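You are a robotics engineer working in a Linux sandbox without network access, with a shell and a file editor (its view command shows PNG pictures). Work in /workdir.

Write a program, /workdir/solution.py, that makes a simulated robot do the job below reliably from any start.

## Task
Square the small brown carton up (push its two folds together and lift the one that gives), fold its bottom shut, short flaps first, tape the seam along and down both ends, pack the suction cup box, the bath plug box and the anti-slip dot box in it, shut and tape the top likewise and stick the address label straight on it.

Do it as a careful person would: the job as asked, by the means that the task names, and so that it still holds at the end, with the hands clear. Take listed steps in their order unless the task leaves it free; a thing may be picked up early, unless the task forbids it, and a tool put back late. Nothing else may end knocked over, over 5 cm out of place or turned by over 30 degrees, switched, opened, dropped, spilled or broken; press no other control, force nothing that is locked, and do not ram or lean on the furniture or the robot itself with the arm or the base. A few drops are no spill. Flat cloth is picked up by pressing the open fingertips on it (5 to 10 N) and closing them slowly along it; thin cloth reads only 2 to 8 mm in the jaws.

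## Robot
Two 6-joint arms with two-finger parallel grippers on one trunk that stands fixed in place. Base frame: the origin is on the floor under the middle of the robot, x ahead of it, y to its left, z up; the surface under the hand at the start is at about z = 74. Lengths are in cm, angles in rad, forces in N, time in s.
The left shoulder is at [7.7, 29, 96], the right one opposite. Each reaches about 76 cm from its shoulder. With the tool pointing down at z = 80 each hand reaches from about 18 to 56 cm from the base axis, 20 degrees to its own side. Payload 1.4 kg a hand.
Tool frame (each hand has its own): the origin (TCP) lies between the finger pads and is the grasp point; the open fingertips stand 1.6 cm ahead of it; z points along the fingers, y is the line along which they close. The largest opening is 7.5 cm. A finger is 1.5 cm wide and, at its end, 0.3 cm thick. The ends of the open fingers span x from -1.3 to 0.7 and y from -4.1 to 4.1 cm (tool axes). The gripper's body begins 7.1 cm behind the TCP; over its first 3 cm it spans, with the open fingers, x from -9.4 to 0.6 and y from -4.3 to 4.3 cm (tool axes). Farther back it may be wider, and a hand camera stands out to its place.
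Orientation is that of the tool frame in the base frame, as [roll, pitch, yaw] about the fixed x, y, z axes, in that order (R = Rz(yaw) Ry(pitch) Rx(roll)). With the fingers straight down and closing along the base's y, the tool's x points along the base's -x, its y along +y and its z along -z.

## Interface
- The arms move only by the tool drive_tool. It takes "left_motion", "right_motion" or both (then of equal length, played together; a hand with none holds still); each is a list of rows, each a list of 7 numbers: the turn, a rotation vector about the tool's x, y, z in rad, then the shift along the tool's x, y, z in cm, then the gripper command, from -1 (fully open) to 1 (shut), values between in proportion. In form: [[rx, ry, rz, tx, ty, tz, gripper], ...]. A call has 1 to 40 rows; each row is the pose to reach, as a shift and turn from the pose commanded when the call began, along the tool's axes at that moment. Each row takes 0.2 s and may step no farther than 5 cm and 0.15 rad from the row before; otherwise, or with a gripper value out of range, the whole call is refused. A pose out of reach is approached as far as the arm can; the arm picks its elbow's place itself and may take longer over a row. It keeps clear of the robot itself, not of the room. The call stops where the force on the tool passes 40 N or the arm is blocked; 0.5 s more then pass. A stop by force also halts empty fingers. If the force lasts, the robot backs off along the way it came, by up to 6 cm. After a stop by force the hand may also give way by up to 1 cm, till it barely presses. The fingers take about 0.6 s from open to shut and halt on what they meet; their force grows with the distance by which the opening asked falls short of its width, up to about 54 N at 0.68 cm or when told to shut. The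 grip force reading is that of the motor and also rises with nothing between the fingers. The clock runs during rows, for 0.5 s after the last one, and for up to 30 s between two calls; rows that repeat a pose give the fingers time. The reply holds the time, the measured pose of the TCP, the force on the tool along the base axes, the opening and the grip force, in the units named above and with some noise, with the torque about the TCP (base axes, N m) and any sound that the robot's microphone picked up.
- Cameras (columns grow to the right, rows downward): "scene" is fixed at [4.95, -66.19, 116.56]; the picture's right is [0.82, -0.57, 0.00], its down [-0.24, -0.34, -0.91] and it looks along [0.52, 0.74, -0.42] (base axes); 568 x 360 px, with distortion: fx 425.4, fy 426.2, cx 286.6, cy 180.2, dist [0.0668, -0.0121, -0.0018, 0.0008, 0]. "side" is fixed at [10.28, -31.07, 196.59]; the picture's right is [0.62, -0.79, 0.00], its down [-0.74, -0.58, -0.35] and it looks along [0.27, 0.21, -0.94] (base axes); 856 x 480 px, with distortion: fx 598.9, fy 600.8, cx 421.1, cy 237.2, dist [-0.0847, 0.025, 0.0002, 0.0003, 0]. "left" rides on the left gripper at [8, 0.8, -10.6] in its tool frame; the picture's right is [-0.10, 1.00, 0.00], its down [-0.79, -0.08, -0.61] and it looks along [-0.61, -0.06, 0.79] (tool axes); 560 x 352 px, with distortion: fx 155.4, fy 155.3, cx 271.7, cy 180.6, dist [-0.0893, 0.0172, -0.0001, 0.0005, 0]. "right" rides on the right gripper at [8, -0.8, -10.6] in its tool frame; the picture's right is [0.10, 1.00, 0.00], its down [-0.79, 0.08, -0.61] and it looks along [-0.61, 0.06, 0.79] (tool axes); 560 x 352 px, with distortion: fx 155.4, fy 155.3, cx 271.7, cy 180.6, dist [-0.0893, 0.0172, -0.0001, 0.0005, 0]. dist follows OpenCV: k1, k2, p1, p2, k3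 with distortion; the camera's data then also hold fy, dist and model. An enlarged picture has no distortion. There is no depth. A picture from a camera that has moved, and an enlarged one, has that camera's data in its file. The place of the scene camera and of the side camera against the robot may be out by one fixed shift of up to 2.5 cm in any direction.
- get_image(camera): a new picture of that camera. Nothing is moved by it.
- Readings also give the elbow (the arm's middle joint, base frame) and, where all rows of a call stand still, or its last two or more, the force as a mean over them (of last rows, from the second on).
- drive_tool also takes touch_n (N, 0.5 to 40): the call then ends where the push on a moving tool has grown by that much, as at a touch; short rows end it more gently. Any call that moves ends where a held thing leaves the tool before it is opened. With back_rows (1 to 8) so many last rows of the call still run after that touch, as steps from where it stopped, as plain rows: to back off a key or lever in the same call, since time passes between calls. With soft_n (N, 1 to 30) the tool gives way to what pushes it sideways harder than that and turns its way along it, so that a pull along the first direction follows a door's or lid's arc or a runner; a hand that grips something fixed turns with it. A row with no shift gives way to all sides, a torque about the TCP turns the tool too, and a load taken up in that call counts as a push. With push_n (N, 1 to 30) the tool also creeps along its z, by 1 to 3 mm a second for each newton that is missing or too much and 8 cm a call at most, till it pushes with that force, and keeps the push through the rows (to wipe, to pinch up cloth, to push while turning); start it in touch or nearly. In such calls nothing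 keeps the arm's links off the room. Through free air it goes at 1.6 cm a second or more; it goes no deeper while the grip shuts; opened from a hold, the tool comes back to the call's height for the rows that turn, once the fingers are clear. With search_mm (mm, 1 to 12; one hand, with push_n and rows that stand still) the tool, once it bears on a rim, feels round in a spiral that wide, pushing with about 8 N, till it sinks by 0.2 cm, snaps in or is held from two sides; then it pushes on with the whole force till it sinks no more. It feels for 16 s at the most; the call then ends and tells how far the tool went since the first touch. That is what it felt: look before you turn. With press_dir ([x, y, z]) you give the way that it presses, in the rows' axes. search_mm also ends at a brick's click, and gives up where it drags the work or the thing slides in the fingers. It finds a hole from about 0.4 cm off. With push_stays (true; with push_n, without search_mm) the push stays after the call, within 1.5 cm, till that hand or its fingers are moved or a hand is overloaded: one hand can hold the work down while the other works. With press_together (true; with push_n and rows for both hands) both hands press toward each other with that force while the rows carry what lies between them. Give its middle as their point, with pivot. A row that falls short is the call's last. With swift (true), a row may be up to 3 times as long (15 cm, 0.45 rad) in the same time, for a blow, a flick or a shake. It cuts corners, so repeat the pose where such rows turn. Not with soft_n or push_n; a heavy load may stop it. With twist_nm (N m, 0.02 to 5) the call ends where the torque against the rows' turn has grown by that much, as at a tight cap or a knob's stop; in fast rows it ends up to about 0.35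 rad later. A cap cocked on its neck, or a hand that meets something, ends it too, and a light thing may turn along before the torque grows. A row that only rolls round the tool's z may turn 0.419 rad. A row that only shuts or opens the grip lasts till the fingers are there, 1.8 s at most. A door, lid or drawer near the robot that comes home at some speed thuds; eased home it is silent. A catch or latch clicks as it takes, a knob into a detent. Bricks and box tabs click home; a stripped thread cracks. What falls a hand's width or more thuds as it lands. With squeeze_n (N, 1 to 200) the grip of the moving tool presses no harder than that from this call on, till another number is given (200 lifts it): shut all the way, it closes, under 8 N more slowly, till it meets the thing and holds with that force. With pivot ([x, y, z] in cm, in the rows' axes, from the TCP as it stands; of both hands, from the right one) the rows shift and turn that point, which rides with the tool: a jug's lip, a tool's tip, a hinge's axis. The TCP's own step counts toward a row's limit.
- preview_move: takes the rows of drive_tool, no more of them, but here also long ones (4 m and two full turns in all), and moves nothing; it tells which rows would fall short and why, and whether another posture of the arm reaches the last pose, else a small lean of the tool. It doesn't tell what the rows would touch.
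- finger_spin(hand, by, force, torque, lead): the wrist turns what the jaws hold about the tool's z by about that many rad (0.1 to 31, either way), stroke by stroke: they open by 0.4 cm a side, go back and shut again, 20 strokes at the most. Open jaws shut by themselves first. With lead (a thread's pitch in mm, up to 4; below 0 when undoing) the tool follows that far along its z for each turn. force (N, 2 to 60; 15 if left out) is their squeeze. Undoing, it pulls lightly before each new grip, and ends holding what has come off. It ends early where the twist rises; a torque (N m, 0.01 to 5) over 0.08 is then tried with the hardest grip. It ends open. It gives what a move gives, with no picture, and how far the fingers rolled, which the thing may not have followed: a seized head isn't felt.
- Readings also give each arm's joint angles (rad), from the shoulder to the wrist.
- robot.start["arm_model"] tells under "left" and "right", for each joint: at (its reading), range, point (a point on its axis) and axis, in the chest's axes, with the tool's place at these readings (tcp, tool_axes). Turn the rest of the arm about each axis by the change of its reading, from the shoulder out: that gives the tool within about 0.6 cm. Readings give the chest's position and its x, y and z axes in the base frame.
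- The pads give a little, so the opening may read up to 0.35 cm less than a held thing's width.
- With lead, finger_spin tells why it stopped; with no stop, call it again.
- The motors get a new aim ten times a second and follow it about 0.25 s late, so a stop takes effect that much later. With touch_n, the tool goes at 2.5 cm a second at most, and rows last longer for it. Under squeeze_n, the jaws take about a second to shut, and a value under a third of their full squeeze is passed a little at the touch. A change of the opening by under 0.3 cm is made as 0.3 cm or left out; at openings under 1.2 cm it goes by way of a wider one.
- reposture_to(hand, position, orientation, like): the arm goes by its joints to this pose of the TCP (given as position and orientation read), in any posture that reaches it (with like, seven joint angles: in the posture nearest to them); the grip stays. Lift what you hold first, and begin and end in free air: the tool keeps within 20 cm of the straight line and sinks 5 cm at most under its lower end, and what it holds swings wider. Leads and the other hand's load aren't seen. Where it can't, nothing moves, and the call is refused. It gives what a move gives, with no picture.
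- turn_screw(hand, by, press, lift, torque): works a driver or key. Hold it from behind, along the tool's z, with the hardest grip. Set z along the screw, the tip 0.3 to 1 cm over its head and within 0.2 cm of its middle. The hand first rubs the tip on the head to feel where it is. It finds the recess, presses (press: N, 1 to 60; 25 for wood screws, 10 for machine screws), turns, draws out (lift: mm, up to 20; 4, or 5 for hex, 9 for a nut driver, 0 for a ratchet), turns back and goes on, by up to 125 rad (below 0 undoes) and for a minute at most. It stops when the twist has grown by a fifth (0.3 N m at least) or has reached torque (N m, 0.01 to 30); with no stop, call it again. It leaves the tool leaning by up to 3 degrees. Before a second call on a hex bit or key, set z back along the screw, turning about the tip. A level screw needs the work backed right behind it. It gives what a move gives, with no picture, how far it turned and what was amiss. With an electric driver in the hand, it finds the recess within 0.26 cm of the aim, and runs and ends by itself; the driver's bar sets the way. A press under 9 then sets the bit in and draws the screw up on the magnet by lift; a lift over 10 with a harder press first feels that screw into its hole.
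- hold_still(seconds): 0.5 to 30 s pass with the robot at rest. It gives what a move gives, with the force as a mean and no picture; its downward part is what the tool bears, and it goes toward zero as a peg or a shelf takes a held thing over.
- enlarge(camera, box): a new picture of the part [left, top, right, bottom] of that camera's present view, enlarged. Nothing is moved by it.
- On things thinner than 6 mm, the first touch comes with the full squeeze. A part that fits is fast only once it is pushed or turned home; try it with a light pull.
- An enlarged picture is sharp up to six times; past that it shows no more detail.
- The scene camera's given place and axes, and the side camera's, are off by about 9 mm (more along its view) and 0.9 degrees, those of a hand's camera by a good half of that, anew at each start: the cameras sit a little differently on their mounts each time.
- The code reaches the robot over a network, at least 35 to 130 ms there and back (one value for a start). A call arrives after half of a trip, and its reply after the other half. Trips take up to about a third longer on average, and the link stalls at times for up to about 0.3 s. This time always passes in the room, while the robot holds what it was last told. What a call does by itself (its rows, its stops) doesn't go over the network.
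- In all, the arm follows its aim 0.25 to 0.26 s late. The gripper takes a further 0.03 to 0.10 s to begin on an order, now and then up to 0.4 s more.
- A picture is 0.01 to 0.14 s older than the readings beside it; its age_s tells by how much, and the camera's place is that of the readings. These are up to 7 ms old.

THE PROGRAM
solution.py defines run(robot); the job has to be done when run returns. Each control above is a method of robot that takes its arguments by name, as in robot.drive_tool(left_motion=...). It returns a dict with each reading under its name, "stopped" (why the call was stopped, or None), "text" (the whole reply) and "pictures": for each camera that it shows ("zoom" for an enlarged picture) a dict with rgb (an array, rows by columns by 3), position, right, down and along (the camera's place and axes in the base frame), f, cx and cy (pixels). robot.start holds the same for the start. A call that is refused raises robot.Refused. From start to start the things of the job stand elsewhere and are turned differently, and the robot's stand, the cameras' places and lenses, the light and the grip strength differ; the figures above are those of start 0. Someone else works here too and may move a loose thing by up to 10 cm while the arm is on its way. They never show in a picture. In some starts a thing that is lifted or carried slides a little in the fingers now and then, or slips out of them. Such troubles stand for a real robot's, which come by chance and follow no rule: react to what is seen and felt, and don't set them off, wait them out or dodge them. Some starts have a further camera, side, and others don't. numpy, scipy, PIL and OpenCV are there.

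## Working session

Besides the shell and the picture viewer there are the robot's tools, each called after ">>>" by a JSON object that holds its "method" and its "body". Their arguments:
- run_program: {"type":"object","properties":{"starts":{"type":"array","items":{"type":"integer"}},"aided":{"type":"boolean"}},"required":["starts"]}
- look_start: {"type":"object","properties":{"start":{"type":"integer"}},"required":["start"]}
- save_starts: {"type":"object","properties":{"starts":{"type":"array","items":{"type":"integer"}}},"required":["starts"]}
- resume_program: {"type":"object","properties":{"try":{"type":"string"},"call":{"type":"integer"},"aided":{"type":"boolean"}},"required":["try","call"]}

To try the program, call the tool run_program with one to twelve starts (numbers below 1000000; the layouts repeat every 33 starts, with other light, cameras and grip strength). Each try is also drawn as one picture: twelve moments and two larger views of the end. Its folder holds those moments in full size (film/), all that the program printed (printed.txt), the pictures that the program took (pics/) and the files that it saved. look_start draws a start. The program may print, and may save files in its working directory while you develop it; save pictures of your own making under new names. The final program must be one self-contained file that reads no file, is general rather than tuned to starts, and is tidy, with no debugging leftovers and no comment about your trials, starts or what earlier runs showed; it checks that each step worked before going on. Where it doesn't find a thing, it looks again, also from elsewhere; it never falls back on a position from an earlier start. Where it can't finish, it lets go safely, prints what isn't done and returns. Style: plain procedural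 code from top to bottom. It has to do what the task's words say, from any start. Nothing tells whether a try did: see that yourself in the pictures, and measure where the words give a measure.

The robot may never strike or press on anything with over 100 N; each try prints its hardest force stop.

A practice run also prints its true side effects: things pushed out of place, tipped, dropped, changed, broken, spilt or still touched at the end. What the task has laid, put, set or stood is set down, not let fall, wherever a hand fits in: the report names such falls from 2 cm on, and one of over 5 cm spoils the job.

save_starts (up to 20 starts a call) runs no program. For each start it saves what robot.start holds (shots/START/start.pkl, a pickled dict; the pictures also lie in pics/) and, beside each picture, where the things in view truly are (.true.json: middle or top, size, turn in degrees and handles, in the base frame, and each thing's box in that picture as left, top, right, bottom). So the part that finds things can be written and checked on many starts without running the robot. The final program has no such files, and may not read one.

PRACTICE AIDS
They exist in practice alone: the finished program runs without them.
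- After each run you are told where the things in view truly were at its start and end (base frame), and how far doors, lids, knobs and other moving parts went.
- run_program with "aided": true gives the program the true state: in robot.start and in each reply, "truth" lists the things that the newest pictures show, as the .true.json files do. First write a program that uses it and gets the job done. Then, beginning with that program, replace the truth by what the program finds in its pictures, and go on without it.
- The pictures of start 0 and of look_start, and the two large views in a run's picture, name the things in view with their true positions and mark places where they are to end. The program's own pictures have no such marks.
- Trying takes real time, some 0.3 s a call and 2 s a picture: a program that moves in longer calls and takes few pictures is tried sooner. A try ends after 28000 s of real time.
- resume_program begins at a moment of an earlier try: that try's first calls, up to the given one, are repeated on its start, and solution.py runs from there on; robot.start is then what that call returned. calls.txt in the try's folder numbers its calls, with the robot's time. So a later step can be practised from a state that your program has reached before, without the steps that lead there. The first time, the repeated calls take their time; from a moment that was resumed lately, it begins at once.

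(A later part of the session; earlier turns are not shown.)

```bash
cd /workdir && cat src/60_tape.py src/65_pack.py
```

```text
# ---------------------------------------------------------------- taping
# The gun's foot: origin under the middle of the roll as it lies, x toward the nose, z along the roll's axis.

ROLLER, ROLLER_RADIUS = vec(10.55, -5.86, 2.9), 1.15
TAPE_DOWN = 5.0  # the tape goes so far down the ends
END = LONG / 2 + CARD + ROLLER_RADIUS
RUN = ((-END - 3.5, -TAPE_DOWN, 0), (-END, ROLLER_RADIUS, 0), (-3, ROLLER_RADIUS, 0), (2, ROLLER_RADIUS, -20), (8, ROLLER_RADIUS, -48),
       (END, 0, -48), (END, -TAPE_DOWN, -48), (END + 2, -TAPE_DOWN, -25), (END + 7, -TAPE_DOWN, -18))  # the roller's places and the gun's tilt
CENTRE_OF_WEIGHT, GUN_WEIGHT, HANDLE_WIDE = vec(-1.5, -1, 2.9), 4.5, 2.1
GUN_BALLS = np.array([(10.4, -5.6, z, 1.3) for z in (-1.4, 1.4)] + [(8, -4.3, z, 1.6) for z in (-1.2, 1.2)] + [(5.5, -3, 0, 2.7)]
                     + [(3.4 * cos(a), 3.4 * sin(a), z, 2.1) for a in range(0, 360, 45) for z in (-0.8, 0.8)]
                     + [(x, -2.8, 0, 1.8) for x in (-8, -11, -14, -17)]) + (0, 0, 2.9, 0)


def gun_shape(numbers):
    G = on_table(numbers, 2.9)
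    roll = ring(shifted(G, UP * 0.12), 3.7, 5.35, 4.7, "tape") + ring(shifted(G, UP * 2.5), 0, 3.7, 0.1, "steel blue")
    handle = block(G @ frame(None, (-12.37, -2.7, 0)), (12.85, 1.85, 3), "steel blue")
    return roll + [handle, (*handle[:2], ""), block(G, (10, 10, 5.8)), block(G @ frame(None, (7, -3.8, 0)), (9.5, 6.5, 5.8))]


def gun_grip(way, lean, x=-8.0):
    """Tool pose on the gun's handle; the hand's camera is over the roll (way 1) or away from it (way -1)."""
    return tool((x, -2.8, 2.4), (sin(lean), 0, -cos(lean)), (way, 0, 0))


WORKING_GRIP = gun_grip(1, 10)
GUN_LOAD = outline("gun", inv(WORKING_GRIP))


def shift_gun(robot, places):
    keys = [key for key in product((1, -1), range(-20, 71, 10), (-8.5, -11, -14, -17)) if handle_room(gun_grip(*key)) > 0.3]
    shift(robot, "gun", [("right", gun_grip(way, lean, x), (x + 8.5) / 2 - abs(lean - 15) / 60) for way, lean, x in keys], places)


def handle_room(grip):
    """How far the open fingers of a grip stay from the gun's roll."""
    fingers = FINGER_BALLS.copy()
    fingers[:, 1] = (fingers[:, 1] + 3) * FINGER_SIDES
    points = at(grip, fingers[:, :3])
    return (np.maximum(np.linalg.norm(points[:, :2], axis=1) - 5.4, points[:, 2] - 5.5) - fingers[:, 3]).min()


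def gun_fits(place, far):
    """How far the lying gun stays from other things and within the table's edges."""
    return min(distances(outline("gun", on_table(place)), far).min(), over_table(place) - 6)


def fetch_gun(robot):
    """Take the gun in the grip for taping; if it lies wrong for that, turn it on the table first."""
    look(robot, "gun")
    far, beside_it, lying = room("gun"), room("gun", "table"), numbers_of("gun")
    if grip_room("right", "gun", lying, WORKING_GRIP, far) < 0.4:
        places = []
        for place in map(np.array, product(range(12, 64, 3), range(-66, 0, 3), range(-90, 151, 10))):
            from_carton = np.hypot(*(numbers_of("carton")[:2] - place[:2]))
            if from_carton > 22 and over_table(place) > 7 and grip_room("right", "gun", place, WORKING_GRIP, far) > 0.7 and gun_fits(place, beside_it) > 1.2:
                way = np.linalg.norm(vec(*(place - lying)[:2], wrap(place[2] - lying[2]) / 5))
                places.append((place, min(gun_fits(place, beside_it), 3.0) / 2 + min(from_carton, 32) / 6 - way / 20))
        shift_gun(robot, places)
    take(robot, "right", "gun", WORKING_GRIP)


def return_gun(robot):
    """Lay the gun back where it was at first."""
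    look(robot, "gun")
    far, home = room("gun", "table"), S["gun's place"]
    for _ in range(3):
        off = numbers_of("gun") - home
        if np.hypot(*off[:2]) < 2.5 and abs(wrap(off[2])) < 14:
            return
        offs = [vec(*off) for off in product((0, -1, 1), (0, -1, 1), (0, -8, 8))]
        shift_gun(robot, [(home + off, min(2.0, gun_fits(home + off, far)) - np.linalg.norm(off / vec(1, 1, 8)) / 3) for off in offs])
    raise Failed("the gun is not back in its place")


def seam_frame(C):
    """Origin in the middle of the shut flaps, x along the seam to the left, z up."""
    along = C[:3, 1] * np.sign(C[1, 1])
    return frame(turn(UP, yaw_of(along)), at(C, (0, 0, (HIGH + CARD) / 2)))


def rolling(B, along, height, tilt):
    """The gun with its roller's axis at a place in the seam's frame; tilt 0 has the nose down, more has it forward."""
    x, y = vec(sin(tilt), 0, -cos(tilt)), vec(-cos(tilt), 0, -sin(tilt))
    R = np.column_stack([x, y, cross(x, y)])
    return B @ frame(R, vec(along, 0, height) - R @ ROLLER)


def straddle(B, hold, height):
    along, lean, sign = hold
    return B @ tool((along, 0, height), (-sin(lean), 0, -cos(lean)), (sign, 0, 0), TIP)


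def plan_straddle(B, near):
    """The worth and the hold of the best way for the left hand to keep both flaps shut while the tape is begun."""
    far, options = fixtures("gun"), [(-9.0, None)]
    gun = balls("right", rolling(B, 0, ROLLER_RADIUS, 0) @ WORKING_GRIP, 2.2, GUN_LOAD)
    for hold in product((6, 8), range(0, 51, 10), (1, -1)):
        spare = min(margin("left", straddle(B, hold, 7), far, near, 7.5), margin("left", straddle(B, hold, 0), far, None, 3))
        if spare > 0:
            options.append((min(spare, 1.5, between(gun, balls("left", straddle(B, hold, 0), 3)) / 2) - hold[1] / 100, hold))
    return max(options)


def taping_room(C, theta):
    """The room to spare for both hands while a seam is taped."""
    B, far, near = seam_frame(C), fixtures("gun"), packed(carton_blocks(C, theta, [90] * 4))
    spare = min(margin("right", rolling(B, *key) @ WORKING_GRIP, far, None, 2.2, load=GUN_LOAD) for key in RUN)
    return spare if spare < 0 else min(spare, plan_straddle(B, near)[0], plan_beside(B, near)[0])


def beside(B, hold, height):
    """The left hand's two fingertips on the far flap, clear of the gun's lane."""
    along, out, sign, splay, lean = hold
    return B @ tool((along, -out, height), (-sin(lean), sin(splay) * cos(lean), -cos(splay) * cos(lean)), (0, sign, 0), TIP)


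def plan_beside(B, near):
    """The room to spare and the hold beside the lane that keeps farthest from the gun's run and the room."""
    far, options = fixtures("gun"), []
    right = np.vstack([balls("right", rolling(B, *key) @ WORKING_GRIP, 2.2, GUN_LOAD) for key in RUN[2:-1]])
    for hold in [(along, out, sign, splay, lean) for along in (0, 3, 6) for out in (5, 6) for sign in (1, -1) for splay in (15, 30, 45) for lean in (0, 15, 30, 45)]:
        T = beside(B, hold, 0)
        spare = margin("left", T, far, near, 0.0)
        if spare > 0.3:
            spare = min(spare + 0.5, margin("left", beside(B, hold, 4), far, near, 0.0) + 0.5, between(right, balls("left", T, 0.0)), 2.0)
            options.append((spare - hold[1] / 3 - (hold[3] + hold[4]) / 100, spare, hold))
    return max(options, default=(0, -9, None))[1:]


def hold_flaps(robot):
    """Press both long flaps shut with the left hand; gives its hold."""
    B = seam_frame(carton()[0])
    hold = plan_straddle(B, packed(carton_blocks(*carton(), [90] * 4)))[1]
    log("! straddle", hold, float(taping_room(*carton())))  #DEV
    if hold is None:
        raise Failed("the seam is out of reach")
    travel(robot, "left", straddle(B, hold, 7), OPEN)
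    confirm(robot, "carton")
    B, sprung = seam_frame(carton()[0]), numbers_of("carton").copy()
    move(robot, "left", straddle(B, hold, 4), bearing("left", straddle(B, hold, 2.5), -UP * 8), cm=1)
    drive(robot, {"left": line(S["aim"]["left"], bearing("left", straddle(B, hold, 0), -UP * 15), least=8)}, {"left": gap_command(3)})
    numbers_of("carton")[LONG_FLAPS] = 90
    look(robot, "carton", [carton_but(FLAPS.start + side, 45) for side in (FAR, NEAR)], free=())
    if numbers_of("carton")[LONG_FLAPS].min() < 70:
        move(robot, "left", straddle(B, hold, 1), straddle(B, hold, 8))
        numbers_of("carton")[:] = sprung
        raise Failed("the long flaps do not shut")
    return hold


def run_gun(robot, hold):
    """Run the gun up the right end, along the seam and down the left end, while the left hand holds the carton.

    Tells by the sounds whether the tape came off in one piece."""
    r, B = ROLLER_RADIUS, seam_frame(carton()[0])
    S["B"] = B  #DEV
    second_hold = plan_beside(B, packed(carton_blocks(*carton(), [90] * 4)))[1]
    if second_hold is None:
        raise Failed("the seam is out of reach")

    def roll(*keys, cm=1.0):
        """Take the roller through places along and above the seam, each with a tilt and the forces there; gives where it has got to."""
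        move(robot, "right", *[carrying("right", rolling(B, *key[:3]), B[:3, 0] * key[3] + UP * key[4], ROLLER) for key in keys], cm=cm, rad=0.08)
        gun_state(robot, keys[-1])  #DEV
        return at(inv(B) @ S["pose"]["right"] @ inv(grip_of("right")), ROLLER)

    travel(robot, "right", carrying("right", rolling(B, *RUN[0])))
    see_grip(robot, "right")
    checkpoint(robot, "ready%d" % S["lower flaps"])  #DEV
    sag = np.clip(-TAPE_DOWN - roll((-END - 1, -TAPE_DOWN, 0, 0, 0))[2], -1, 1)
    roll((-END, sag - TAPE_DOWN, 0, 7, 0))
    S["heard"].clear()
    roll((-END, -3, 0, 6, 1), (-END, -1.5, 0, 3, 0))
    for pull in range(16):
        if roll((-END, -0.3, 0, 2.5, pull))[2] > 0.6 * r:
            break
    roll((r + 0.7 - END, r, 0, 0.5 + pull / 2, -4), (3 - END, r, 0, 2, -7), (-3, r, 0, 2, -7))
    snap(robot, "top", at(B, (-8, 0, -3)), 14)  #DEV
    move(robot, "left", straddle(B, hold, 1), straddle(B, hold, 7))
    travel(robot, "left", beside(B, second_hold, 4), SHUT)
    move(robot, "left", beside(B, second_hold, 0), bearing("left", beside(B, second_hold, 0), -UP * 12), cm=1)
    roll((2, r, -20, 0, -7), (8, r, -48, 0, -7))
    roll((END - 2, r, -48, 0, -6), (END - 1, r, -48, 0, -4))
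    for pull in range(12):
        if roll((END - 0.5, r, -48, pull, -4))[2] < 0.4:
            break
    move(robot, "left", bearing("left", beside(B, second_hold, 0), -UP * 15 + B[:3, 0] * 3))
    roll((END + 0.3, -0.8, -48, 0, 0), (END, -1.2, -48, -2, 0), (END, -2, -48, -6, -1), cm=0.7)
    for pull in range(0, 12, 2):
        if roll((END, -TAPE_DOWN, -48, -6, -pull), cm=0.7)[2] < 0.3 - TAPE_DOWN:
            break
    snap(robot, "down", at(B, (8, 0, 0)), 25)  #DEV
    whole = "rip" in S["heard"] and "snap" not in S["heard"]
    S["heard"].clear()
    roll((END + 0.5, -TAPE_DOWN, -48, 0, 0))
    roll(*[(END + 0.8 + (tilt + 48) / 22, -TAPE_DOWN, tilt, 0, 0) for tilt in (-38, -28, -18)], (*RUN[-1], 0, 0))
    move(robot, "left", beside(B, second_hold, 4))
    for height in (6, 10, 14):
        roll((END + 7, height, -10, 0, 0), cm=2)
        if "snap" in S["heard"]:
            break
    return whole


def tape_seam(robot):
    whole = run_gun(robot, hold_flaps(robot))
    set_down(robot, "right", S["held"]["right"]["numbers"])
    look(robot, "carton", [carton_but(LONG_FLAPS, angles) for angles in ((55, 55), (90, 55), (55, 90))])
    lane = at(seam_frame(carton()[0]), [(x, y, 0.2) for x in range(-10, 11) for y in (-0.8, 0.8)])
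    if not whole or numbers_of("carton")[LONG_FLAPS].min() < 75 or max(shows(robot, "tape", lane), default=1) < 0.5:
        raise Failed("the tape does not hold the seam")
# ---------------------------------------------------------------- packing
# The short flaps swing deep into the carton's ends, so the highest box goes in the middle of the far wall, the others along the near one.

PACKING = {  # how far across and along the carton a box lies, the hand's tilt toward the arm, and the grip's place and lean along the box
    "suction cup box": (4.5, 0.0, 15, 0.3, 4), "bath plug box": (-2.3, 7.1, -2, -3.0, 21), "anti-slip dot box": (-2.8, -4.4, -2, 4.5, 7)}


def packing_grip(name, sign):
    return box_grip(name, sign, *PACKING[name][3:], 0)


def stowing(C, hand, name, way):
    """A box's foot on its way in: over the carton, inside it, over its place and there."""
    (across, along, tilt, _, _), out = PACKING[name], np.sign(C[:3, 0] @ (C[:3, 3] - ARM_BASE[hand]))
    raised = GOODS[name][1][1] / 2 * sin(abs(tilt))
    steps = ((0, 0.7 * along, 19, 0), (0, 0.75 * along, 7, 0), (across, along, 4.8 - 3 * raised, tilt), (across, along, raised + 0.2, tilt))
    return [C @ frame(turn((0, -out, 0), tilt) @ turn(UP, 90 * way), (out * x, way * y, z + 1.5 * CARD - HIGH / 2)) for x, y, z, tilt in steps]


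def plan_stowing(C):
    """The room to spare for the hand that reaches best into the carton, that hand, and the end that its camera is to face."""
    far, near, options = fixtures(), packed(carton_blocks(C, 90)), []
    for hand, way in product(HANDS, (1, -1)):
        poses = [F @ packing_grip(name, 1) for name in PACKING for F in stowing(C, hand, name, way)]
        spare = min(margin(hand, T, far) for T in poses)
        options.append((min([spare] + [margin(hand, T, far, near, 5.0, FINGERS) + 1 for T in poses if spare > 0]), hand, way))
    return max(options)


def packing_hold(hand, name, place, far):
    """The room to spare for taking a box from a place into the carton, and the way round that gives it."""
    return max((grip_room(hand, name, place, packing_grip(name, sign), far), sign) for sign in (1, -1))


def in_carton(name):
    return (np.abs(at(inv(carton()[0]), on_table(numbers_of(name))[:3, 3])[:2]) < (WIDE / 2, LONG / 2)).all()


def lower_box(robot, hand, poses):
    """Take a held box down to the carton's floor; gives the way back."""
    for _ in range(3):
        look(robot, "carton", free=[other(hand)])
        see_grip(robot, hand)
        *way_in, place = poses()
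        move(robot, hand, *way_in, cm=1.5)
        settle(robot, hand, way_in[-1], 0.3)
        sag = S["aim"][hand][:3, 3] - way_in[-1][:3, 3]
        move(robot, hand, shifted(place, sag), bearing(hand, shifted(place, sag), -UP * 3), cm=1.0)
        log("  lowered", (S["pose"][hand] - place)[:3, 3]); boxes_state(robot)  #DEV
        if S["pose"][hand][2, 3] < place[2, 3] + 1.2:
            move(robot, hand, shifted(place, sag))
            return [shifted(place, sag + UP * 4)] + way_in[1::-1]
        move(robot, hand, *way_in[::-1], cm=1.5)
    raise Failed("the box does not reach the carton's floor")


def pack_box(robot, name):
    look(robot, name, free=() if in_carton(name) else HANDS)
    if not in_carton(name):
        make_workable(robot, PACKING_NEEDS)
        (_, hand, way), far = plan_stowing(carton()[0]), room(name)
        if packing_hold(hand, name, numbers_of(name), far)[0] < 0.5:
            pass_box(robot, name, lambda place: max(0, packing_hold(hand, name, place, far)[0] - 1))
        sign = packing_hold(hand, name, numbers_of(name), far)[1]
        take(robot, hand, name, packing_grip(name, sign))

        def poses():
            return [F @ frame(turn(UP, 90 - 90 * sign)) @ grip_of(hand) for F in stowing(carton()[0], hand, name, way)]

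        make_way(robot, hand, *poses())
        travel(robot, hand, poses()[0])
        way_out = lower_box(robot, hand, poses)
        release(robot, hand, GOODS[name][1][1] + 0.7)
        move(robot, hand, way_out[0], cm=1)
        move(robot, hand, *way_out[1:], cm=2)
        look(robot, name, free=())
        if not in_carton(name):
            raise Failed("the %s is not in the carton" % name)
    del S["things"][name]
    snap(robot, "in", cams=HANDS); boxes_state(robot)  #DEV
```

```bash
cd /workdir && cat src/70_label.py src/80_job.py src/99_main.py; cat exp/all.py
```

```text
# ---------------------------------------------------------------- the label
# The label's frame: origin in its middle, x from its free end into the feeder, z out of its printed face.

LABEL_LONG, LABEL_WIDE, FEEDER_HIGH = 10.0, 6.0, 7.5
LABEL_HELD = 1.4  # so much of its end lies between the fingers


def feeder_shape(numbers):
    L = on_table(numbers, FEEDER_HIGH)
    return [block(L @ frame(None, (0, 0, 0.02)), (LABEL_LONG, LABEL_WIDE, 0.04), "white"), block(L @ frame(None, (3.77, 0, -FEEDER_HIGH / 2)), (10.6, 11.7, FEEDER_HIGH), "dark")]


def label_grip(sign, lean, swing, straight=False):
    """Tool pose on the label's end, which it bends by `lean` until the label is free and lies straight."""
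    z = vec(cos(swing), sin(swing), 0)
    return frame(turn((0, 1, 0), 0 if straight else lean), (LABEL_HELD - LABEL_LONG / 2, 0, 0)) @ tool((0, 0, 0), z, sign * cross(UP, z), TIP)


def laying(P, key, rise):
    """The left hand while the label's far end is at its place P and the label rises to the fingers at an angle."""
    start = vec(LABEL_HELD - LABEL_LONG / 2, 0, 0)
    lifted = vec(LABEL_LONG / 2, 0, 0) + (LABEL_LONG - LABEL_HELD) * vec(-cos(rise), 0, sin(rise))
    return P @ shifted(label_grip(key[0], 30, key[2]), lifted - start)


def label_places():
    """The places for the label on the carton's top, square to its edges, with a liking each."""
    B = seam_frame(carton()[0])
    return [(B @ frame(turn(UP, yaw), (0, across, 0)), liking) for yaw, across, liking in ((180, 3.1, 0), (180, -3.1, -0.3), (-90, 0, -1))]


def plan_laying(key):
    """The worth of the best place for a label in the left fingers, and that place."""
    far, near = room("carton"), packed(parts_of("carton"))
    options = [(min(2.0, *[margin("left", laying(P, key, rise), far, near, 1.2) for rise in (8, 50, 80)]), liking, P) for P, liking in label_places()]
    return max([(spare + liking, P) for spare, liking, P in options if spare > 0], key=lambda option: option[0], default=(-99, None))


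def label_shows(robot, L):
    return shows(robot, "white", at(L, list(product(np.linspace(-3.5, 4, 9), (-2.5, -1.2, 0, 1.2, 2.5), [0.1]))))


def take_label(robot):
    """Pinch the label's free end with the left hand and peel it off its feeder."""
    look(robot, "carton")
    look(robot, "feeder")
    L, far, near = on_table(numbers_of("feeder"), FEEDER_HIGH), room("feeder"), packed(parts_of("feeder")[1:])

    def peeling(key):
        return [shifted(L @ label_grip(*key), UP * up - L[:3, 0] * back) for up, back in ((0, 4), (0, 0), (2, 0), (5, 1), (10, 5))]

    def worth(key):
        spare = min(2.0, *[margin("left", T, far, near, 3.0) for T in peeling(key)])
        return min(spare, plan_laying(key)[0]) - key[1] / 40 - abs(key[2]) / 30 if spare > 0 else -99

    key = max(product((1, -1), (15, 25, 35, 45, 55), (0, 15, -15, 30, -30)), key=worth)
    log("! label", key, float(worth(key)))  #DEV
    if worth(key) < -9:
        raise Failed("the label or its place is out of reach")
    make_way(robot, "left", *peeling(key))
    travel(robot, "left", peeling(key)[0], gap_command(3))
    confirm(robot, "feeder")
    L = on_table(numbers_of("feeder"), FEEDER_HIGH)
    settle(robot, "left", peeling(key)[1])
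    set_grip(robot, "left", SHUT, 5)
    state(robot, "pinched", ["left"]); tr(robot, "address"); snap(robot, "pinched", L[:3, 3], 12, ("scene", "left"))  #DEV
    S["load"]["left"] = np.array([(*at(inv(label_grip(*key, True)), (x, y, 0)), 1.2) for x in (-2, 1, 4) for y in (-2, 2)])
    move(robot, "left", *peeling(key)[2:], cm=0.7)
    tr(robot, "address"); snap(robot, "peeled", L[:3, 3] + UP * 5, 14, ("scene", "left"))  #DEV
    if np.median(label_shows(robot, L) or [0]) > 0.4:
        del S["load"]["left"]
        raise Failed("the label stays on its feeder")
    S["label's grip"] = key


def dabbing(P, key, along, height=0.0):
    """The right hand's fingertips side by side on the label."""
    return P @ tool((along, 0, height), (-sin(key[1]), sin(key[2]), -cos(key[1])), (key[0], 0, 0), TIP)


def stick_label(robot):
    """Lay the label's far end on the carton, hold it down with the right fingertips, let go and press it on all along."""
    if "left" not in S["load"]:
        raise Failed("the label is lost")
    look(robot, "carton")
    key, far, near = S["label's grip"], room("carton"), packed(parts_of("carton"))
    P = plan_laying(key)[1]
    if P is None:
        raise Failed("the label's place is out of reach")

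    def worth(press):
        spare = min(2.0, *[margin("right", dabbing(P, press, along), far, near, 4.0) for along in (4.5, -4.5)])
        if spare > -1:
            spare = min(spare, between(balls("left", laying(P, key, 8), 1.2), balls("right", dabbing(P, press, 0), 2.0)))
        return spare - (abs(press[1] - 15) + abs(press[2])) / 40

    def dab(along):
        return [dabbing(P, press, along, 1.5), dabbing(P, press, along), bearing("right", dabbing(P, press, along), -UP * 7)]

    press, on_top = max(product((1, -1), (-15, 0, 15, 30), (0, 20, -20)), key=worth), inv(seam_frame(carton()[0])) @ P
    make_way(robot, "left", laying(P, key, 30))
    travel(robot, "left", shifted(laying(P, key, 30), UP * 4))
    confirm(robot, "carton")
    P = seam_frame(carton()[0]) @ on_top
    tr(robot, "address"); snap(robot, "over", P[:3, 3], 14)  #DEV
    settle(robot, "left", shifted(laying(P, key, 30), UP * 2.5))
    move(robot, "left", *[laying(P, key, rise) for rise in (30, 20, 10)], cm=0.6)
    tr(robot, "address"); snap(robot, "laid", P[:3, 3], 14)  #DEV
    travel(robot, "right", dabbing(P, press, 3.5, 3), gap_command(2))
    move(robot, "right", *dab(3.5), cm=0.8)
    move(robot, "right", *dab(3.5)[::-1], *dab(0.5), cm=0.8)
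    del S["load"]["left"]
    set_grip(robot, "left", gap_command(1.3))
    move(robot, "left", shifted(laying(P, key, 10), UP * 0.5 - P[:3, 0] * 4), cm=0.6)
    withdraw(robot, "left")
    move(robot, "right", *dab(0.5)[::-1])
    set_grip(robot, "right", gap_command(3.6))
    for along in (-2, -4.2, 0, 2, 4.2):
        move(robot, "right", *dab(along), cm=0.8)
        move(robot, "right", *dab(along)[::-1], cm=0.8)
    move(robot, "right", dabbing(P, press, 4.2, 6))
    tr(robot, "address"); snap(robot, "done", P[:3, 3], 14, ("scene", "right")); log("want", P[:3, 3], yaw_of(P[:3, 0]))  #DEV
    if max(label_shows(robot, P), default=1) < 0.3:
        raise Failed("the label is not on the carton")
# ---------------------------------------------------------------- the job
# Each kind of work on the standing carton has a function that tells how much room there is to spare for it.

BEST_PLACE = vec(42, -8, 46)  # x, y and turn of a standing carton that both arms reach most easily


def short_flap_room(C, theta):
    return plan_short_flaps(C, theta)[0] + 0.3


def closing_room(C, theta):
    spare = taping_room(C, theta)
    return spare if spare < 0 else min(spare, plan_long_flaps(C, theta)[0] + 0.3)


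def packing_room(C, _):
    return plan_stowing(C)[0]


PACKING_NEEDS = [packing_room, short_flap_room, closing_room]


def work_places(needs):
    """The best few places for the standing carton, with a liking each that grows with the count of coming needs met."""
    theta, others, found = np.clip(carton()[1], 86, 110), fixtures("table"), []
    places = [vec(*place) for place in product(range(32, 57, 2), range(-22, 29, 2), range(4, 71, 6))]
    places.sort(key=lambda place: np.linalg.norm((place - BEST_PLACE) / vec(1, 1.5, 3)))
    for count in range(len(needs), 0, -1):
        fitting = []
        for place in places:
            if len(fitting) < 10 and over_table(place) > 8.5 and all(np.abs((place - known) / vec(1, 1, 3)).sum() > 3 for known, liking in fitting if liking > 2 * count - 1.4):
                C = resting(place, STANDING, theta)
                spare = min(1.0, (over_table(place) - 8) / 3, (carton_clearance(C, theta, others) - 1) / 2)
                for need in needs[:count][::-1]:
                    spare = min(spare, need(C, theta)) if spare > 0.1 else 0
                fitting += [(place, 2 * (count - 1 + spare))] * int(spare > 0.1)
        found += fitting
    log("! places", len(found), *["%s %.1f" % f for f in sorted(found, key=lambda pair: -pair[1])[:2]])  #DEV
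    return sorted(found, key=lambda pair: -pair[1])


def make_workable(robot, needs):
    """Stand the carton where the first of its coming needs is met, and if possible the others."""
    look(robot, "carton")
    for least in (0, -0.2, -0.3, -0.3):
        C, theta = carton()
        if C[2, 2] > 0.5 and over_table(C[:3, 3]) > 6 and needs[0](C, theta) > least:
            return
        carry_by_flap(robot, work_places(needs))
    raise Failed("the carton does not stand within reach")


def shut_short_flaps(robot):
    make_workable(robot, [short_flap_room, closing_room])
    fold_short_flaps(robot)


def shut_long_flaps(robot):
    make_workable(robot, [closing_room])
    fold_long_flaps(robot)


def tape(robot):
    look(robot, "carton")
    if "right" not in S["held"]:
        fetch_gun(robot)
    tape_seam(robot)


def lay_down(robot):
    """Lay the carton on its side once its bottom is taped."""
    if not S["lower flaps"]:
        S["lower flaps"], numbers_of("carton")[THETA:] = 90, (180 - carton()[1], 0, 0, 0, 0, UPSIDE_DOWN)
    look(robot, "carton")
    if carton()[0][2, 2] < -0.5:
        topple_carton(robot, work_places(PACKING_NEEDS))
    if carton()[0][2, 2] < -0.5:
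        raise Failed("the carton fell back")


def clear_hands(robot):
    for hand in HANDS:
        free_hand(robot, hand)


def steps():
    """The job's steps: what each does, its function and that function's arguments."""
    def shutting(end):
        return [("fold the short %s flaps" % end, shut_short_flaps), ("fold the long %s flaps" % end, shut_long_flaps), ("tape the %s" % end, tape)]

    return [("find the things", survey), ("square the carton up", square_up), *shutting("bottom"), ("turn the carton over", lay_down),
            *[("pack the %s" % name, pack_box, name) for name in PACKING], *shutting("top"),
            ("put the tape gun back", return_gun), ("take the label", take_label), ("stick the label on", stick_label), ("take the hands clear", clear_hands)]


def free_hand(robot, hand):
    if hand in S["held"] and lost(hand):
        release(robot, hand, 7.5)
    withdraw(robot, hand)
    if hand in S["held"]:
        set_down(robot, hand, S["held"][hand]["numbers"])
    park(robot, hand, standing(other(hand)))


def recover(robot):
    """Get the hands empty and clear after a step went wrong, and see how that left the carton."""
    for action in (lambda: free_hand(robot, "right"), lambda: free_hand(robot, "left"), lambda: look(robot, "carton", carton_guesses())):
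        try:
            action()
        except (Failed, robot.Refused) as trouble:
            print("Could not get clear: %s." % trouble)
            log("!! recover", trouble)  #DEV


def carry_out(robot, todo):
    """Do the steps in turn, each with a few tries; gives those that are left."""
    for done, (title, step, *arguments) in enumerate(todo):
        begin_step(robot, title)  #DEV
        for _ in range(4):
            try:
                step(robot, *arguments)
                break
            except (Failed, robot.Refused) as trouble:
                print("Could not %s: %s." % (title, trouble))
                log("!! FAILED", title, trouble)  #DEV
                recover(robot)
        else:
            return todo[done:]
    return []
def run(robot):
    begin(robot)
    left_over = carry_out(robot, steps())
    print("Not done: %s." % "; ".join(step[0] for step in left_over) if left_over else "The carton is packed, taped and labelled.")
def experiment(robot):
    left = carry_out(robot, steps()[S.get("step", 0):])
    log("LEFT", [s[0] for s in left][:1])
```

>>> {"method": "run_program", "body": {"starts": [132,135,139,142,145], "aided": true}}

```text
start 132: the program ran to its end; ended at 469 s after 213 calls; force stops 0; side effects: none; picture: runs/068_start132/film.png
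truly, at the start (base frame, cm): suction cup box middle [30.2, 14.2, 75.8], turned -61.0 degrees; small brown carton inside top [39.8, -7.0, 81.8], turned -87.0 degrees; bath plug box middle [47.3, 17.1, 75.5], turned 116.0 degrees; anti-slip dot box middle [32.8, 26.1, 75.3], turned 164.0 degrees; address label middle [60.8, 14.3, 81.5], turned -78.0 degrees; small brown carton left bottom flap middle [35.6, -3.7, 74.8], turned to 0.0 degrees (shut 90.0, open 0.0); small brown carton front bottom flap middle [35.4, -7.3, 74.2], turned to 0.0 degrees (shut 90.0, open 0.0); small brown carton left wall middle [44.1, -3.3, 74.8], turned to 2.0 degrees (shut 90.0, open 0.0); small brown carton back bottom flap middle [36.1, -22.2, 75.1], turned to 0.0 degrees (shut 90.0, open 0.0); small brown carton back wall middle [44.9, -21.8, 75.1], turned to 178.0 degrees (shut 90.0, open 0.0); small brown carton right bottom flap middle [36.6, -25.7, 74.4], turned to -0.0 degrees (shut 90.0, open 0.0); small brown carton left top flap middle [52.6, -2.9, 74.8], turned to 0.0 degrees (shut 90.0, open 0.0); small brown carton front top flap middle [53.1, -6.4, 74.2], turned to 0.0 degrees (shut 90.0, open 0.0); small brown carton right wall middle [45.1, -25.3, 74.4], turned to 2.0 degrees (shut 90.0, open 0.0); small brown carton back top flap middle [53.8, -21.4, 75.1], turned to 0.0 degrees (shut 90.0, open 0.0); small brown carton right top flap middle [53.6, -24.9, 74.4], turned to -0.0 degrees (shut 90.0, open 0.0)
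truly, at the end (base frame, cm): small brown carton middle [34.0, -17.0, 86.6], turned -41.0 degrees; suction cup box middle [30.0, 14.6, 75.8], turned -62.0 degrees; small brown carton inside top [39.1, -11.2, 91.1], turned -41.0 degrees; bath plug box middle [46.2, 19.1, 75.5], turned 113.0 degrees; anti-slip dot box middle [32.8, 26.1, 75.3], turned 164.0 degrees; address label middle [60.8, 14.3, 81.5], turned -78.0 degrees; small brown carton front bottom flap middle [36.0, -14.7, 94.0], turned to 53.3 degrees (shut 90.0, open 0.0); small brown carton right bottom flap middle [44.9, -16.2, 90.9], turned to 96.5 degrees (shut 90.0, open 0.0); small brown carton right wall middle [47.7, -18.8, 86.6], turned to 88.0 degrees (shut 90.0, open 0.0); small brown carton front top flap middle [34.0, -17.0, 77.8], turned to 1.0 degrees (shut 90.0, open 0.0); small brown carton left bottom flap middle [33.6, -6.6, 90.9], turned to 95.7 degrees (shut 90.0, open 0.0); small brown carton back bottom flap middle [44.0, -6.3, 95.5], turned to 10.7 degrees (shut 90.0, open 0.0); small brown carton right top flap middle [47.7, -18.8, 78.2], turned to -0.0 degrees (shut 90.0, open 0.0); small brown carton left wall middle [30.8, -4.0, 86.6], turned to 88.0 degrees (shut 90.0, open 0.0); small brown carton back wall middle [44.5, -5.8, 86.6], turned to 92.0 degrees (shut 90.0, open 0.0); small brown carton left top flap middle [30.9, -4.1, 78.2], turned to 1.3 degrees (shut 90.0, open 0.0)
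truly, parts that move: small brown carton left bottom flap turns from 90 (shut) to 0 (open) degrees: 0 at the start, 0 to 164.8 on the way, 95.7 at the end; small brown carton front bottom flap turns from 90 (shut) to 0 (open) degrees: 0 at the start, -3 to 90.6 on the way, 53.3 at the end; small brown carton left wall turns from 90 (shut) to 0 (open) degrees: 2 at the start, 2 to 135 on the way, 88 at the end; small brown carton back bottom flap turns from 90 (shut) to 0 (open) degrees: 0 at the start, -7.4 to 26.5 on the way, 10.7 at the end; small brown carton back wall turns from 90 (shut) to 0 (open) degrees: 178 at the start, 45 to 178 on the way, 92 at the end; small brown carton right bottom flap turns from 90 (shut) to 0 (open) degrees: -0 at the start, -0 to 165.7 on the way, 96.5 at the end; small brown carton left top flap turns from 90 (shut) to 0 (open) degrees: 0 at the start, 0 to 1.5 on the way, 1.3 at the end; small brown carton front top flap turns from 90 (shut) to 0 (open) degrees: 0 at the start, -11 to 8.5 on the way, 1 at the end
Could not fold the long bottom flaps: the long flaps do not stay half shut.
Could not fold the long bottom flaps: the long flaps do not stay half shut.
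Could not fold the long bottom flaps: the long flaps do not stay half shut.
Could not fold the long bottom flaps: the long flaps do not stay half shut.

start 135: the program ran to its end; ended at 1180 s after 632 calls; force stops 0; side effects: order cups was dropped, not set down; order plug was dropped, not set down; suction cup box was let fall 21 cm into its place; bath plug box was let fall 21 cm into its place; picture: runs/068_start135/film.png
truly, at the start (base frame, cm): suction cup box middle [35.9, 9.5, 75.8], turned 148.0 degrees; small brown carton inside top [46.9, -8.0, 81.8], turned -91.0 degrees; bath plug box middle [50.8, 10.2, 75.5], turned 12.0 degrees; anti-slip dot box middle [37.9, 26.4, 75.3], turned 142.0 degrees; address label middle [64.6, 13.0, 81.5], turned -91.0 degrees; small brown carton front bottom flap middle [42.4, -7.9, 74.2], turned to 0.0 degrees (shut 90.0, open 0.0); small brown carton left bottom flap middle [42.9, -4.4, 74.8], turned to 0.0 degrees (shut 90.0, open 0.0); small brown carton back bottom flap middle [42.1, -22.9, 75.1], turned to 0.0 degrees (shut 90.0, open 0.0); small brown carton right bottom flap middle [42.4, -26.4, 74.4], turned to -0.0 degrees (shut 90.0, open 0.0); small brown carton left wall middle [51.4, -4.6, 74.8], turned to 2.0 degrees (shut 90.0, open 0.0); small brown carton back wall middle [51.0, -23.1, 75.1], turned to 178.0 degrees (shut 90.0, open 0.0); small brown carton right wall middle [50.9, -26.7, 74.4], turned to 2.0 degrees (shut 90.0, open 0.0); small brown carton left top flap middle [59.9, -4.8, 74.8], turned to 0.0 degrees (shut 90.0, open 0.0); small brown carton front top flap middle [60.2, -8.4, 74.2], turned to 0.0 degrees (shut 90.0, open 0.0); small brown carton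 back top flap middle [59.8, -23.3, 75.1], turned to 0.0 degrees (shut 90.0, open 0.0); small brown carton right top flap middle [59.4, -26.8, 74.4], turned to -0.0 degrees (shut 90.0, open 0.0)
truly, at the end (base frame, cm): small brown carton middle [53.3, 1.3, 79.2], turned -48.0 degrees; suction cup box middle [51.2, -2.0, 76.5], turned 132.0 degrees; small brown carton inside top [47.6, -3.9, 74.8], turned -48.0 degrees; bath plug box middle [50.3, -10.5, 76.2], turned -55.0 degrees; anti-slip dot box middle [42.6, -3.0, 76.0], turned -50.0 degrees; address label middle [64.6, 13.0, 81.5], turned -91.0 degrees; small brown carton back top flap middle [42.3, -8.8, 88.1], turned to 6.7 degrees (shut 90.0, open 0.0); small brown carton back wall middle [42.0, -9.1, 79.2], turned to 90.5 degrees (shut 90.0, open 0.0); blue tape gun middle [48.8, -50.9, 76.9], turned 31.0 degrees; small brown carton right top flap middle [52.5, -9.4, 84.1], turned to 86.9 degrees (shut 90.0, open 0.0); small brown carton left wall middle [40.1, 4.4, 79.2], turned to 89.5 degrees (shut 90.0, open 0.0); small brown carton left top flap middle [42.7, 1.6, 84.0], turned to 88.2 degrees (shut 90.0, open 0.0); small brown carton right wall middle [55.1, -12.2, 79.2], turned to 89.5 degrees (shut 90.0, open 0.0); small brown carton back bottom flap middle [44.8, -6.5, 74.2], turned to 90.0 degrees (shut 90.0, open 0.0); small brown carton front top flap middle [51.0, -0.8, 86.6], turned to 53.1 degrees (shut 90.0, open 0.0); small brown carton right bottom flap middle [52.5, -9.4, 74.5], turned to 89.7 degrees (shut 90.0, open 0.0)
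truly, parts that move: small brown carton front bottom flap turns from 90 (shut) to 0 (open) degrees: 0 at the start, -2.3 to 90.6 on the way, 90 at the end; small brown carton left bottom flap turns from 90 (shut) to 0 (open) degrees: 0 at the start, 0 to 163.3 on the way, 89.7 at the end; small brown carton back bottom flap turns from 90 (shut) to 0 (open) degrees: 0 at the start, -8.1 to 90.6 on the way, 90 at the end; small brown carton right bottom flap turns from 90 (shut) to 0 (open) degrees: -0 at the start, -1.4 to 164.8 on the way, 89.7 at the end; small brown carton left wall turns from 90 (shut) to 0 (open) degrees: 2 at the start, 2 to 135 on the way, 89.5 at the end; small brown carton back wall turns from 90 (shut) to 0 (open) degrees: 178 at the start, 45 to 178 on the way, 90.5 at the end; small brown carton right wall turns from 90 (shut) to 0 (open) degrees: 2 at the start, 2 to 135 on the way, 89.5 at the end; small brown carton left top flap turns from 90 (shut) to 0 (open) degrees: 0 at the start, -0.9 to 149.5 on the way, 88.2 at the end
Could not square the carton up: the bath plug box was moved.
Could not pack the anti-slip dot box: the carton is not to be seen.
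Could not pack the anti-slip dot box: the anti-slip dot box slipped from the fingers.
Could not fold the long top flaps: the long flaps do not stay half shut.
Could not fold the long top flaps: the long flaps do not stay half shut.
Could not fold the long top flaps: the long flaps do not stay half shut.
Could not fold the long top flaps: the long flaps do not stay half shut.

start 139: the program ran to its end; ended at 553 s after 265 calls; force stops 0; side effects: none; picture: runs/068_start139/film.png
truly, at the start (base frame, cm): suction cup box middle [58.8, 19.8, 75.8], turned 174.0 degrees; small brown carton inside top [43.3, -15.8, 81.8], turned -96.0 degrees; bath plug box middle [53.3, 7.2, 75.5], turned 154.0 degrees; anti-slip dot box middle [41.0, 26.1, 75.3], turned -57.0 degrees; address label middle [62.8, 3.6, 81.5], turned -96.0 degrees; small brown carton front bottom flap middle [38.9, -15.3, 74.2], turned to 0.0 degrees (shut 90.0, open 0.0); small brown carton left bottom flap middle [39.7, -11.8, 74.8], turned to 0.0 degrees (shut 90.0, open 0.0); small brown carton back bottom flap middle [37.2, -30.2, 75.1], turned to 0.0 degrees (shut 90.0, open 0.0); small brown carton left wall middle [48.1, -12.8, 74.8], turned to 2.0 degrees (shut 90.0, open 0.0); small brown carton right bottom flap middle [37.2, -33.7, 74.4], turned to -0.0 degrees (shut 90.0, open 0.0); small brown carton back wall middle [46.0, -31.2, 75.1], turned to 178.0 degrees (shut 90.0, open 0.0); small brown carton right wall middle [45.6, -34.7, 74.4], turned to 2.0 degrees (shut 90.0, open 0.0); small brown carton left top flap middle [56.5, -13.8, 74.8], turned to 0.0 degrees (shut 90.0, open 0.0); small brown carton front top flap middle [56.5, -17.3, 74.2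], turned to 0.0 degrees (shut 90.0, open 0.0); small brown carton back top flap middle [54.8, -32.2, 75.1], turned to 0.0 degrees (shut 90.0, open 0.0); small brown carton right top flap middle [54.0, -35.6, 74.4], turned to -0.0 degrees (shut 90.0, open 0.0)
truly, at the end (base frame, cm): small brown carton middle [36.7, -7.4, 86.6], turned -46.0 degrees; suction cup box middle [58.8, 19.8, 75.8], turned 174.0 degrees; small brown carton inside top [42.2, -2.1, 91.1], turned -46.0 degrees; bath plug box middle [53.3, 7.3, 75.5], turned 153.0 degrees; anti-slip dot box middle [41.0, 26.1, 75.3], turned -57.0 degrees; address label middle [62.8, 3.6, 81.5], turned -97.0 degrees; door lever middle [17.4, 46.2, 102.1], turned to -0.0 degrees (shut 0.0, open 40.0); small brown carton front bottom flap middle [36.8, -7.3, 95.5], turned to 1.5 degrees (shut 90.0, open 0.0); small brown carton left wall middle [34.5, 6.0, 86.6], turned to 90.3 degrees (shut 90.0, open 0.0); small brown carton left bottom flap middle [37.1, 3.3, 90.7], turned to 98.4 degrees (shut 90.0, open 0.0); small brown carton right bottom flap middle [47.3, -7.4, 90.9], turned to 95.5 degrees (shut 90.0, open 0.0); small brown carton right wall middle [50.0, -10.1, 86.6], turned to 90.3 degrees (shut 90.0, open 0.0); small brown carton front top flap middle [36.6, -7.5, 77.8], turned to -1.2 degrees (shut 90.0, open 0.0); small brown carton left top flap middle [34.4, 6.0, 78.1], turned to -0.7 degrees (shut 90.0, open 0.0); small brown carton back bottom flap middle [45.5, 1.2, 94.0], turned to 53.4 degrees (shut 90.0, open 0.0); blue tape gun middle [42.3, -58.1, 76.9], turned 4.0 degrees
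truly, parts that move: small brown carton front bottom flap turns from 90 (shut) to 0 (open) degrees: 0 at the start, -3.2 to 12.9 on the way, 1.5 at the end; small brown carton left bottom flap turns from 90 (shut) to 0 (open) degrees: 0 at the start, 0 to 164.3 on the way, 98.4 at the end; small brown carton back bottom flap turns from 90 (shut) to 0 (open) degrees: 0 at the start, -7.8 to 90.6 on the way, 53.4 at the end; small brown carton left wall turns from 90 (shut) to 0 (open) degrees: 2 at the start, 2 to 135 on the way, 90.3 at the end; small brown carton right bottom flap turns from 90 (shut) to 0 (open) degrees: -0 at the start, -1.3 to 159.5 on the way, 95.5 at the end; small brown carton back wall turns from 90 (shut) to 0 (open) degrees: 178 at the start, 45 to 178 on the way, 89.7 at the end; small brown carton right wall turns from 90 (shut) to 0 (open) degrees: 2 at the start, 2 to 135 on the way, 90.3 at the end; small brown carton left top flap turns from 90 (shut) to 0 (open) degrees: 0 at the start, -0.7 to 11.7 on the way, -0.7 at the end
Could not fold the long bottom flaps: the long flaps do not stay half shut.
Could not fold the long bottom flaps: the long flaps do not stay half shut.
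Could not fold the long bottom flaps: the long flaps do not stay half shut.
Could not fold the long bottom flaps: the long flaps do not stay half shut.

start 142: the program ran to its end; ended at 458 s after 229 calls; force stops 0; side effects: none; picture: runs/068_start142/film.png
truly, at the start (base frame, cm): suction cup box middle [48.2, 16.7, 75.8], turned 176.0 degrees; small brown carton inside top [45.0, -5.4, 81.8], turned -79.0 degrees; bath plug box middle [48.3, 35.4, 75.5], turned 170.0 degrees; anti-slip dot box middle [37.8, 32.3, 75.3], turned 71.0 degrees; address label middle [67.3, 17.4, 81.5], turned -116.0 degrees; small brown carton left bottom flap middle [40.4, -2.8, 74.8], turned to 0.0 degrees (shut 90.0, open 0.0); small brown carton front bottom flap middle [40.7, -6.3, 74.2], turned to 0.0 degrees (shut 90.0, open 0.0); small brown carton left wall middle [48.7, -1.1, 74.8], turned to 2.0 degrees (shut 90.0, open 0.0); small brown carton back bottom flap middle [43.7, -21.0, 75.1], turned to 0.0 degrees (shut 90.0, open 0.0); small brown carton right bottom flap middle [44.7, -24.4, 74.4], turned to -0.0 degrees (shut 90.0, open 0.0); door lever middle [17.3, 54.4, 102.1], turned to -0.0 degrees (shut 0.0, open 40.0); small brown carton back wall middle [52.4, -19.2, 75.1], turned to 178.0 degrees (shut 90.0, open 0.0); small brown carton left top flap middle [57.0, 0.6, 74.8], turned to 0.0 degrees (shut 90.0, open 0.0); small brown carton right wall middle [53.1, -22.7, 74.4], turned to 2.0 degrees (shut 90.0, open 0.0); small brown carton front top flap middle [58.1, -2.8, 74.2], turned to 0.0 degrees (shut 90.0, open 0.0); small brown carton back top flap middle [61.1, -17.5, 75.1], turned to 0.0 degrees (shut 90.0, open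 0.0)
truly, at the end (base frame, cm): small brown carton middle [37.5, -10.2, 86.6], turned -39.0 degrees; suction cup box middle [46.8, 26.4, 75.8], turned 180.0 degrees; small brown carton inside top [42.3, -4.2, 91.1], turned -39.0 degrees; bath plug box middle [48.3, 35.4, 75.5], turned 170.0 degrees; anti-slip dot box middle [37.8, 32.3, 75.3], turned 71.0 degrees; address label middle [67.3, 17.4, 81.5], turned -116.0 degrees; door lever middle [17.3, 54.4, 102.1], turned to -0.0 degrees (shut 0.0, open 40.0); small brown carton front bottom flap middle [39.4, -7.8, 94.0], turned to 53.1 degrees (shut 90.0, open 0.0); small brown carton right bottom flap middle [48.4, -9.0, 90.8], turned to 98.4 degrees (shut 90.0, open 0.0); small brown carton front top flap middle [37.5, -10.1, 77.8], turned to 1.0 degrees (shut 90.0, open 0.0); small brown carton right wall middle [51.2, -11.5, 86.6], turned to 87.7 degrees (shut 90.0, open 0.0); small brown carton left wall middle [33.9, 2.7, 86.6], turned to 87.7 degrees (shut 90.0, open 0.0); blue tape gun middle [49.6, -46.3, 76.9], turned 5.0 degrees; small brown carton left bottom flap middle [36.7, 0.2, 90.8], turned to 98.3 degrees (shut 90.0, open 0.0); small brown carton right top flap middle [51.2, -11.5, 78.2], turned to -0.0 degrees (shut 90.0, open 0.0); small brown carton back bottom flap middle [47.5, 1.1, 95.5], turned to 3.9 degrees (shut 90.0, open 0.0)
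truly, parts that move: small brown carton left bottom flap turns from 90 (shut) to 0 (open) degrees: 0 at the start, 0 to 164.8 on the way, 98.3 at the end; small brown carton front bottom flap turns from 90 (shut) to 0 (open) degrees: 0 at the start, -3.9 to 90.7 on the way, 53.1 at the end; small brown carton left wall turns from 90 (shut) to 0 (open) degrees: 2 at the start, 2 to 135 on the way, 87.7 at the end; small brown carton back bottom flap turns from 90 (shut) to 0 (open) degrees: 0 at the start, -8.2 to 16 on the way, 3.9 at the end; small brown carton right bottom flap turns from 90 (shut) to 0 (open) degrees: -0 at the start, -0 to 165.1 on the way, 98.4 at the end; door lever turns from 0 (shut) to 40 (open) degrees: -0 at the start, -0 to -0 on the way, -0 at the end; small brown carton back wall turns from 90 (shut) to 0 (open) degrees: 178 at the start, 45 to 178 on the way, 92.3 at the end; small brown carton left top flap turns from 90 (shut) to 0 (open) degrees: 0 at the start, 0 to 0 on the way, 0 at the end
Could not fold the long bottom flaps: the long flaps do not stay half shut.
Could not fold the long bottom flaps: the long flaps do not stay half shut.
Could not fold the long bottom flaps: the long flaps do not stay half shut.
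Could not fold the long bottom flaps: the long flaps do not stay half shut.

start 145: the program ran to its end; ended at 650 s after 320 calls; force stops 0; side effects: none; picture: runs/068_start145/film.png
truly, at the start (base frame, cm): small brown carton middle [36.9, -14.8, 74.2], turned -102.0 degrees; suction cup box middle [39.8, 16.4, 75.8], turned -29.0 degrees; small brown carton inside top [32.5, -13.9, 81.8], turned -102.0 degrees; bath plug box middle [50.2, 1.3, 75.5], turned -158.0 degrees; anti-slip dot box middle [49.9, 32.5, 75.3], turned -70.0 degrees; address label middle [64.0, 6.4, 81.5], turned -78.0 degrees; small brown carton left bottom flap middle [29.3, -9.6, 74.8], turned to 0.0 degrees (shut 90.0, open 0.0); small brown carton left wall middle [37.6, -11.4, 74.8], turned to 2.0 degrees (shut 90.0, open 0.0); small brown carton front bottom flap middle [28.2, -12.9, 74.2], turned to 0.0 degrees (shut 90.0, open 0.0); small brown carton left top flap middle [46.0, -13.2, 74.8], turned to 0.0 degrees (shut 90.0, open 0.0); small brown carton front top flap middle [45.6, -16.7, 74.2], turned to 0.0 degrees (shut 90.0, open 0.0); small brown carton back bottom flap middle [25.1, -27.6, 75.1], turned to 0.0 degrees (shut 90.0, open 0.0); small brown carton back wall middle [33.7, -29.4, 75.1], turned to 178.0 degrees (shut 90.0, open 0.0); small brown carton back top flap middle [42.4, -31.3, 75.1], turned to 0.0 degrees (shut 90.0, open 0.0); leaflet middle [67.0, -23.5, 87.3], turned -95.0 degrees; label feeder middle [67.2, 7.1, 77.7], turned -78.0 degrees
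truly, at the end (base frame, cm): small brown carton middle [24.5, 19.8, 86.2], turned -98.0 degrees; suction cup box middle [45.8, 24.5, 75.8], turned -69.0 degrees; small brown carton inside top [32.0, 18.7, 90.9], turned -98.0 degrees; bath plug box middle [53.1, 17.5, 75.5], turned 177.0 degrees; anti-slip dot box middle [49.9, 32.5, 75.3], turned -70.0 degrees; address label middle [64.0, 6.4, 81.5], turned -78.0 degrees; small brown carton left bottom flap middle [33.0, 25.9, 90.6], turned to 98.4 degrees (shut 90.0, open 0.0); small brown carton front bottom flap middle [27.0, 19.4, 94.0], turned to 45.3 degrees (shut 90.0, open 0.0); small brown carton left wall middle [33.7, 29.6, 86.5], turned to 89.0 degrees (shut 90.0, open 0.0); small brown carton back bottom flap middle [36.5, 17.8, 93.9], turned to 53.3 degrees (shut 90.0, open 0.0); door lever middle [13.3, 50.7, 102.1], turned to -0.0 degrees (shut 0.0, open 40.0); small brown carton left top flap middle [34.0, 29.6, 78.0], turned to -0.1 degrees (shut 90.0, open 0.0); small brown carton right bottom flap middle [31.0, 11.2, 90.6], turned to 98.2 degrees (shut 90.0, open 0.0); small brown carton back wall middle [39.7, 17.3, 86.7], turned to 91.0 degrees (shut 90.0, open 0.0); small brown carton front top flap middle [24.8, 19.7, 77.3], turned to 0.4 degrees (shut 90.0, open 0.0); small brown carton right wall middle [30.5, 7.5, 86.4], turned to 89.0 degrees (shut 90.0, open 0.0)
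truly, parts that move: small brown carton left bottom flap turns from 90 (shut) to 0 (open) degrees: 0 at the start, 0 to 164.3 on the way, 98.4 at the end; small brown carton left wall turns from 90 (shut) to 0 (open) degrees: 2 at the start, 2 to 135 on the way, 89 at the end; small brown carton front bottom flap turns from 90 (shut) to 0 (open) degrees: 0 at the start, -9.2 to 88.8 on the way, 45.3 at the end; small brown carton left top flap turns from 90 (shut) to 0 (open) degrees: 0 at the start, -0.1 to 1.5 on the way, -0.1 at the end; small brown carton front top flap turns from 90 (shut) to 0 (open) degrees: 0 at the start, -3.6 to 4.9 on the way, 0.4 at the end; small brown carton back bottom flap turns from 90 (shut) to 0 (open) degrees: 0 at the start, -24.7 to 90.6 on the way, 53.3 at the end; small brown carton back wall turns from 90 (shut) to 0 (open) degrees: 178 at the start, 45 to 178 on the way, 91 at the end; small brown carton back top flap turns from 90 (shut) to 0 (open) degrees: 0 at the start, -2.1 to 12 on the way, 1.5 at the end
Could not tape the bottom: the tape does not hold the seam.
Could not tape the bottom: the long flaps do not shut.
Could not tape the bottom: a pose is out of the right arm's reach.
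Could not tape the bottom: a pose is out of the right arm's reach.
```

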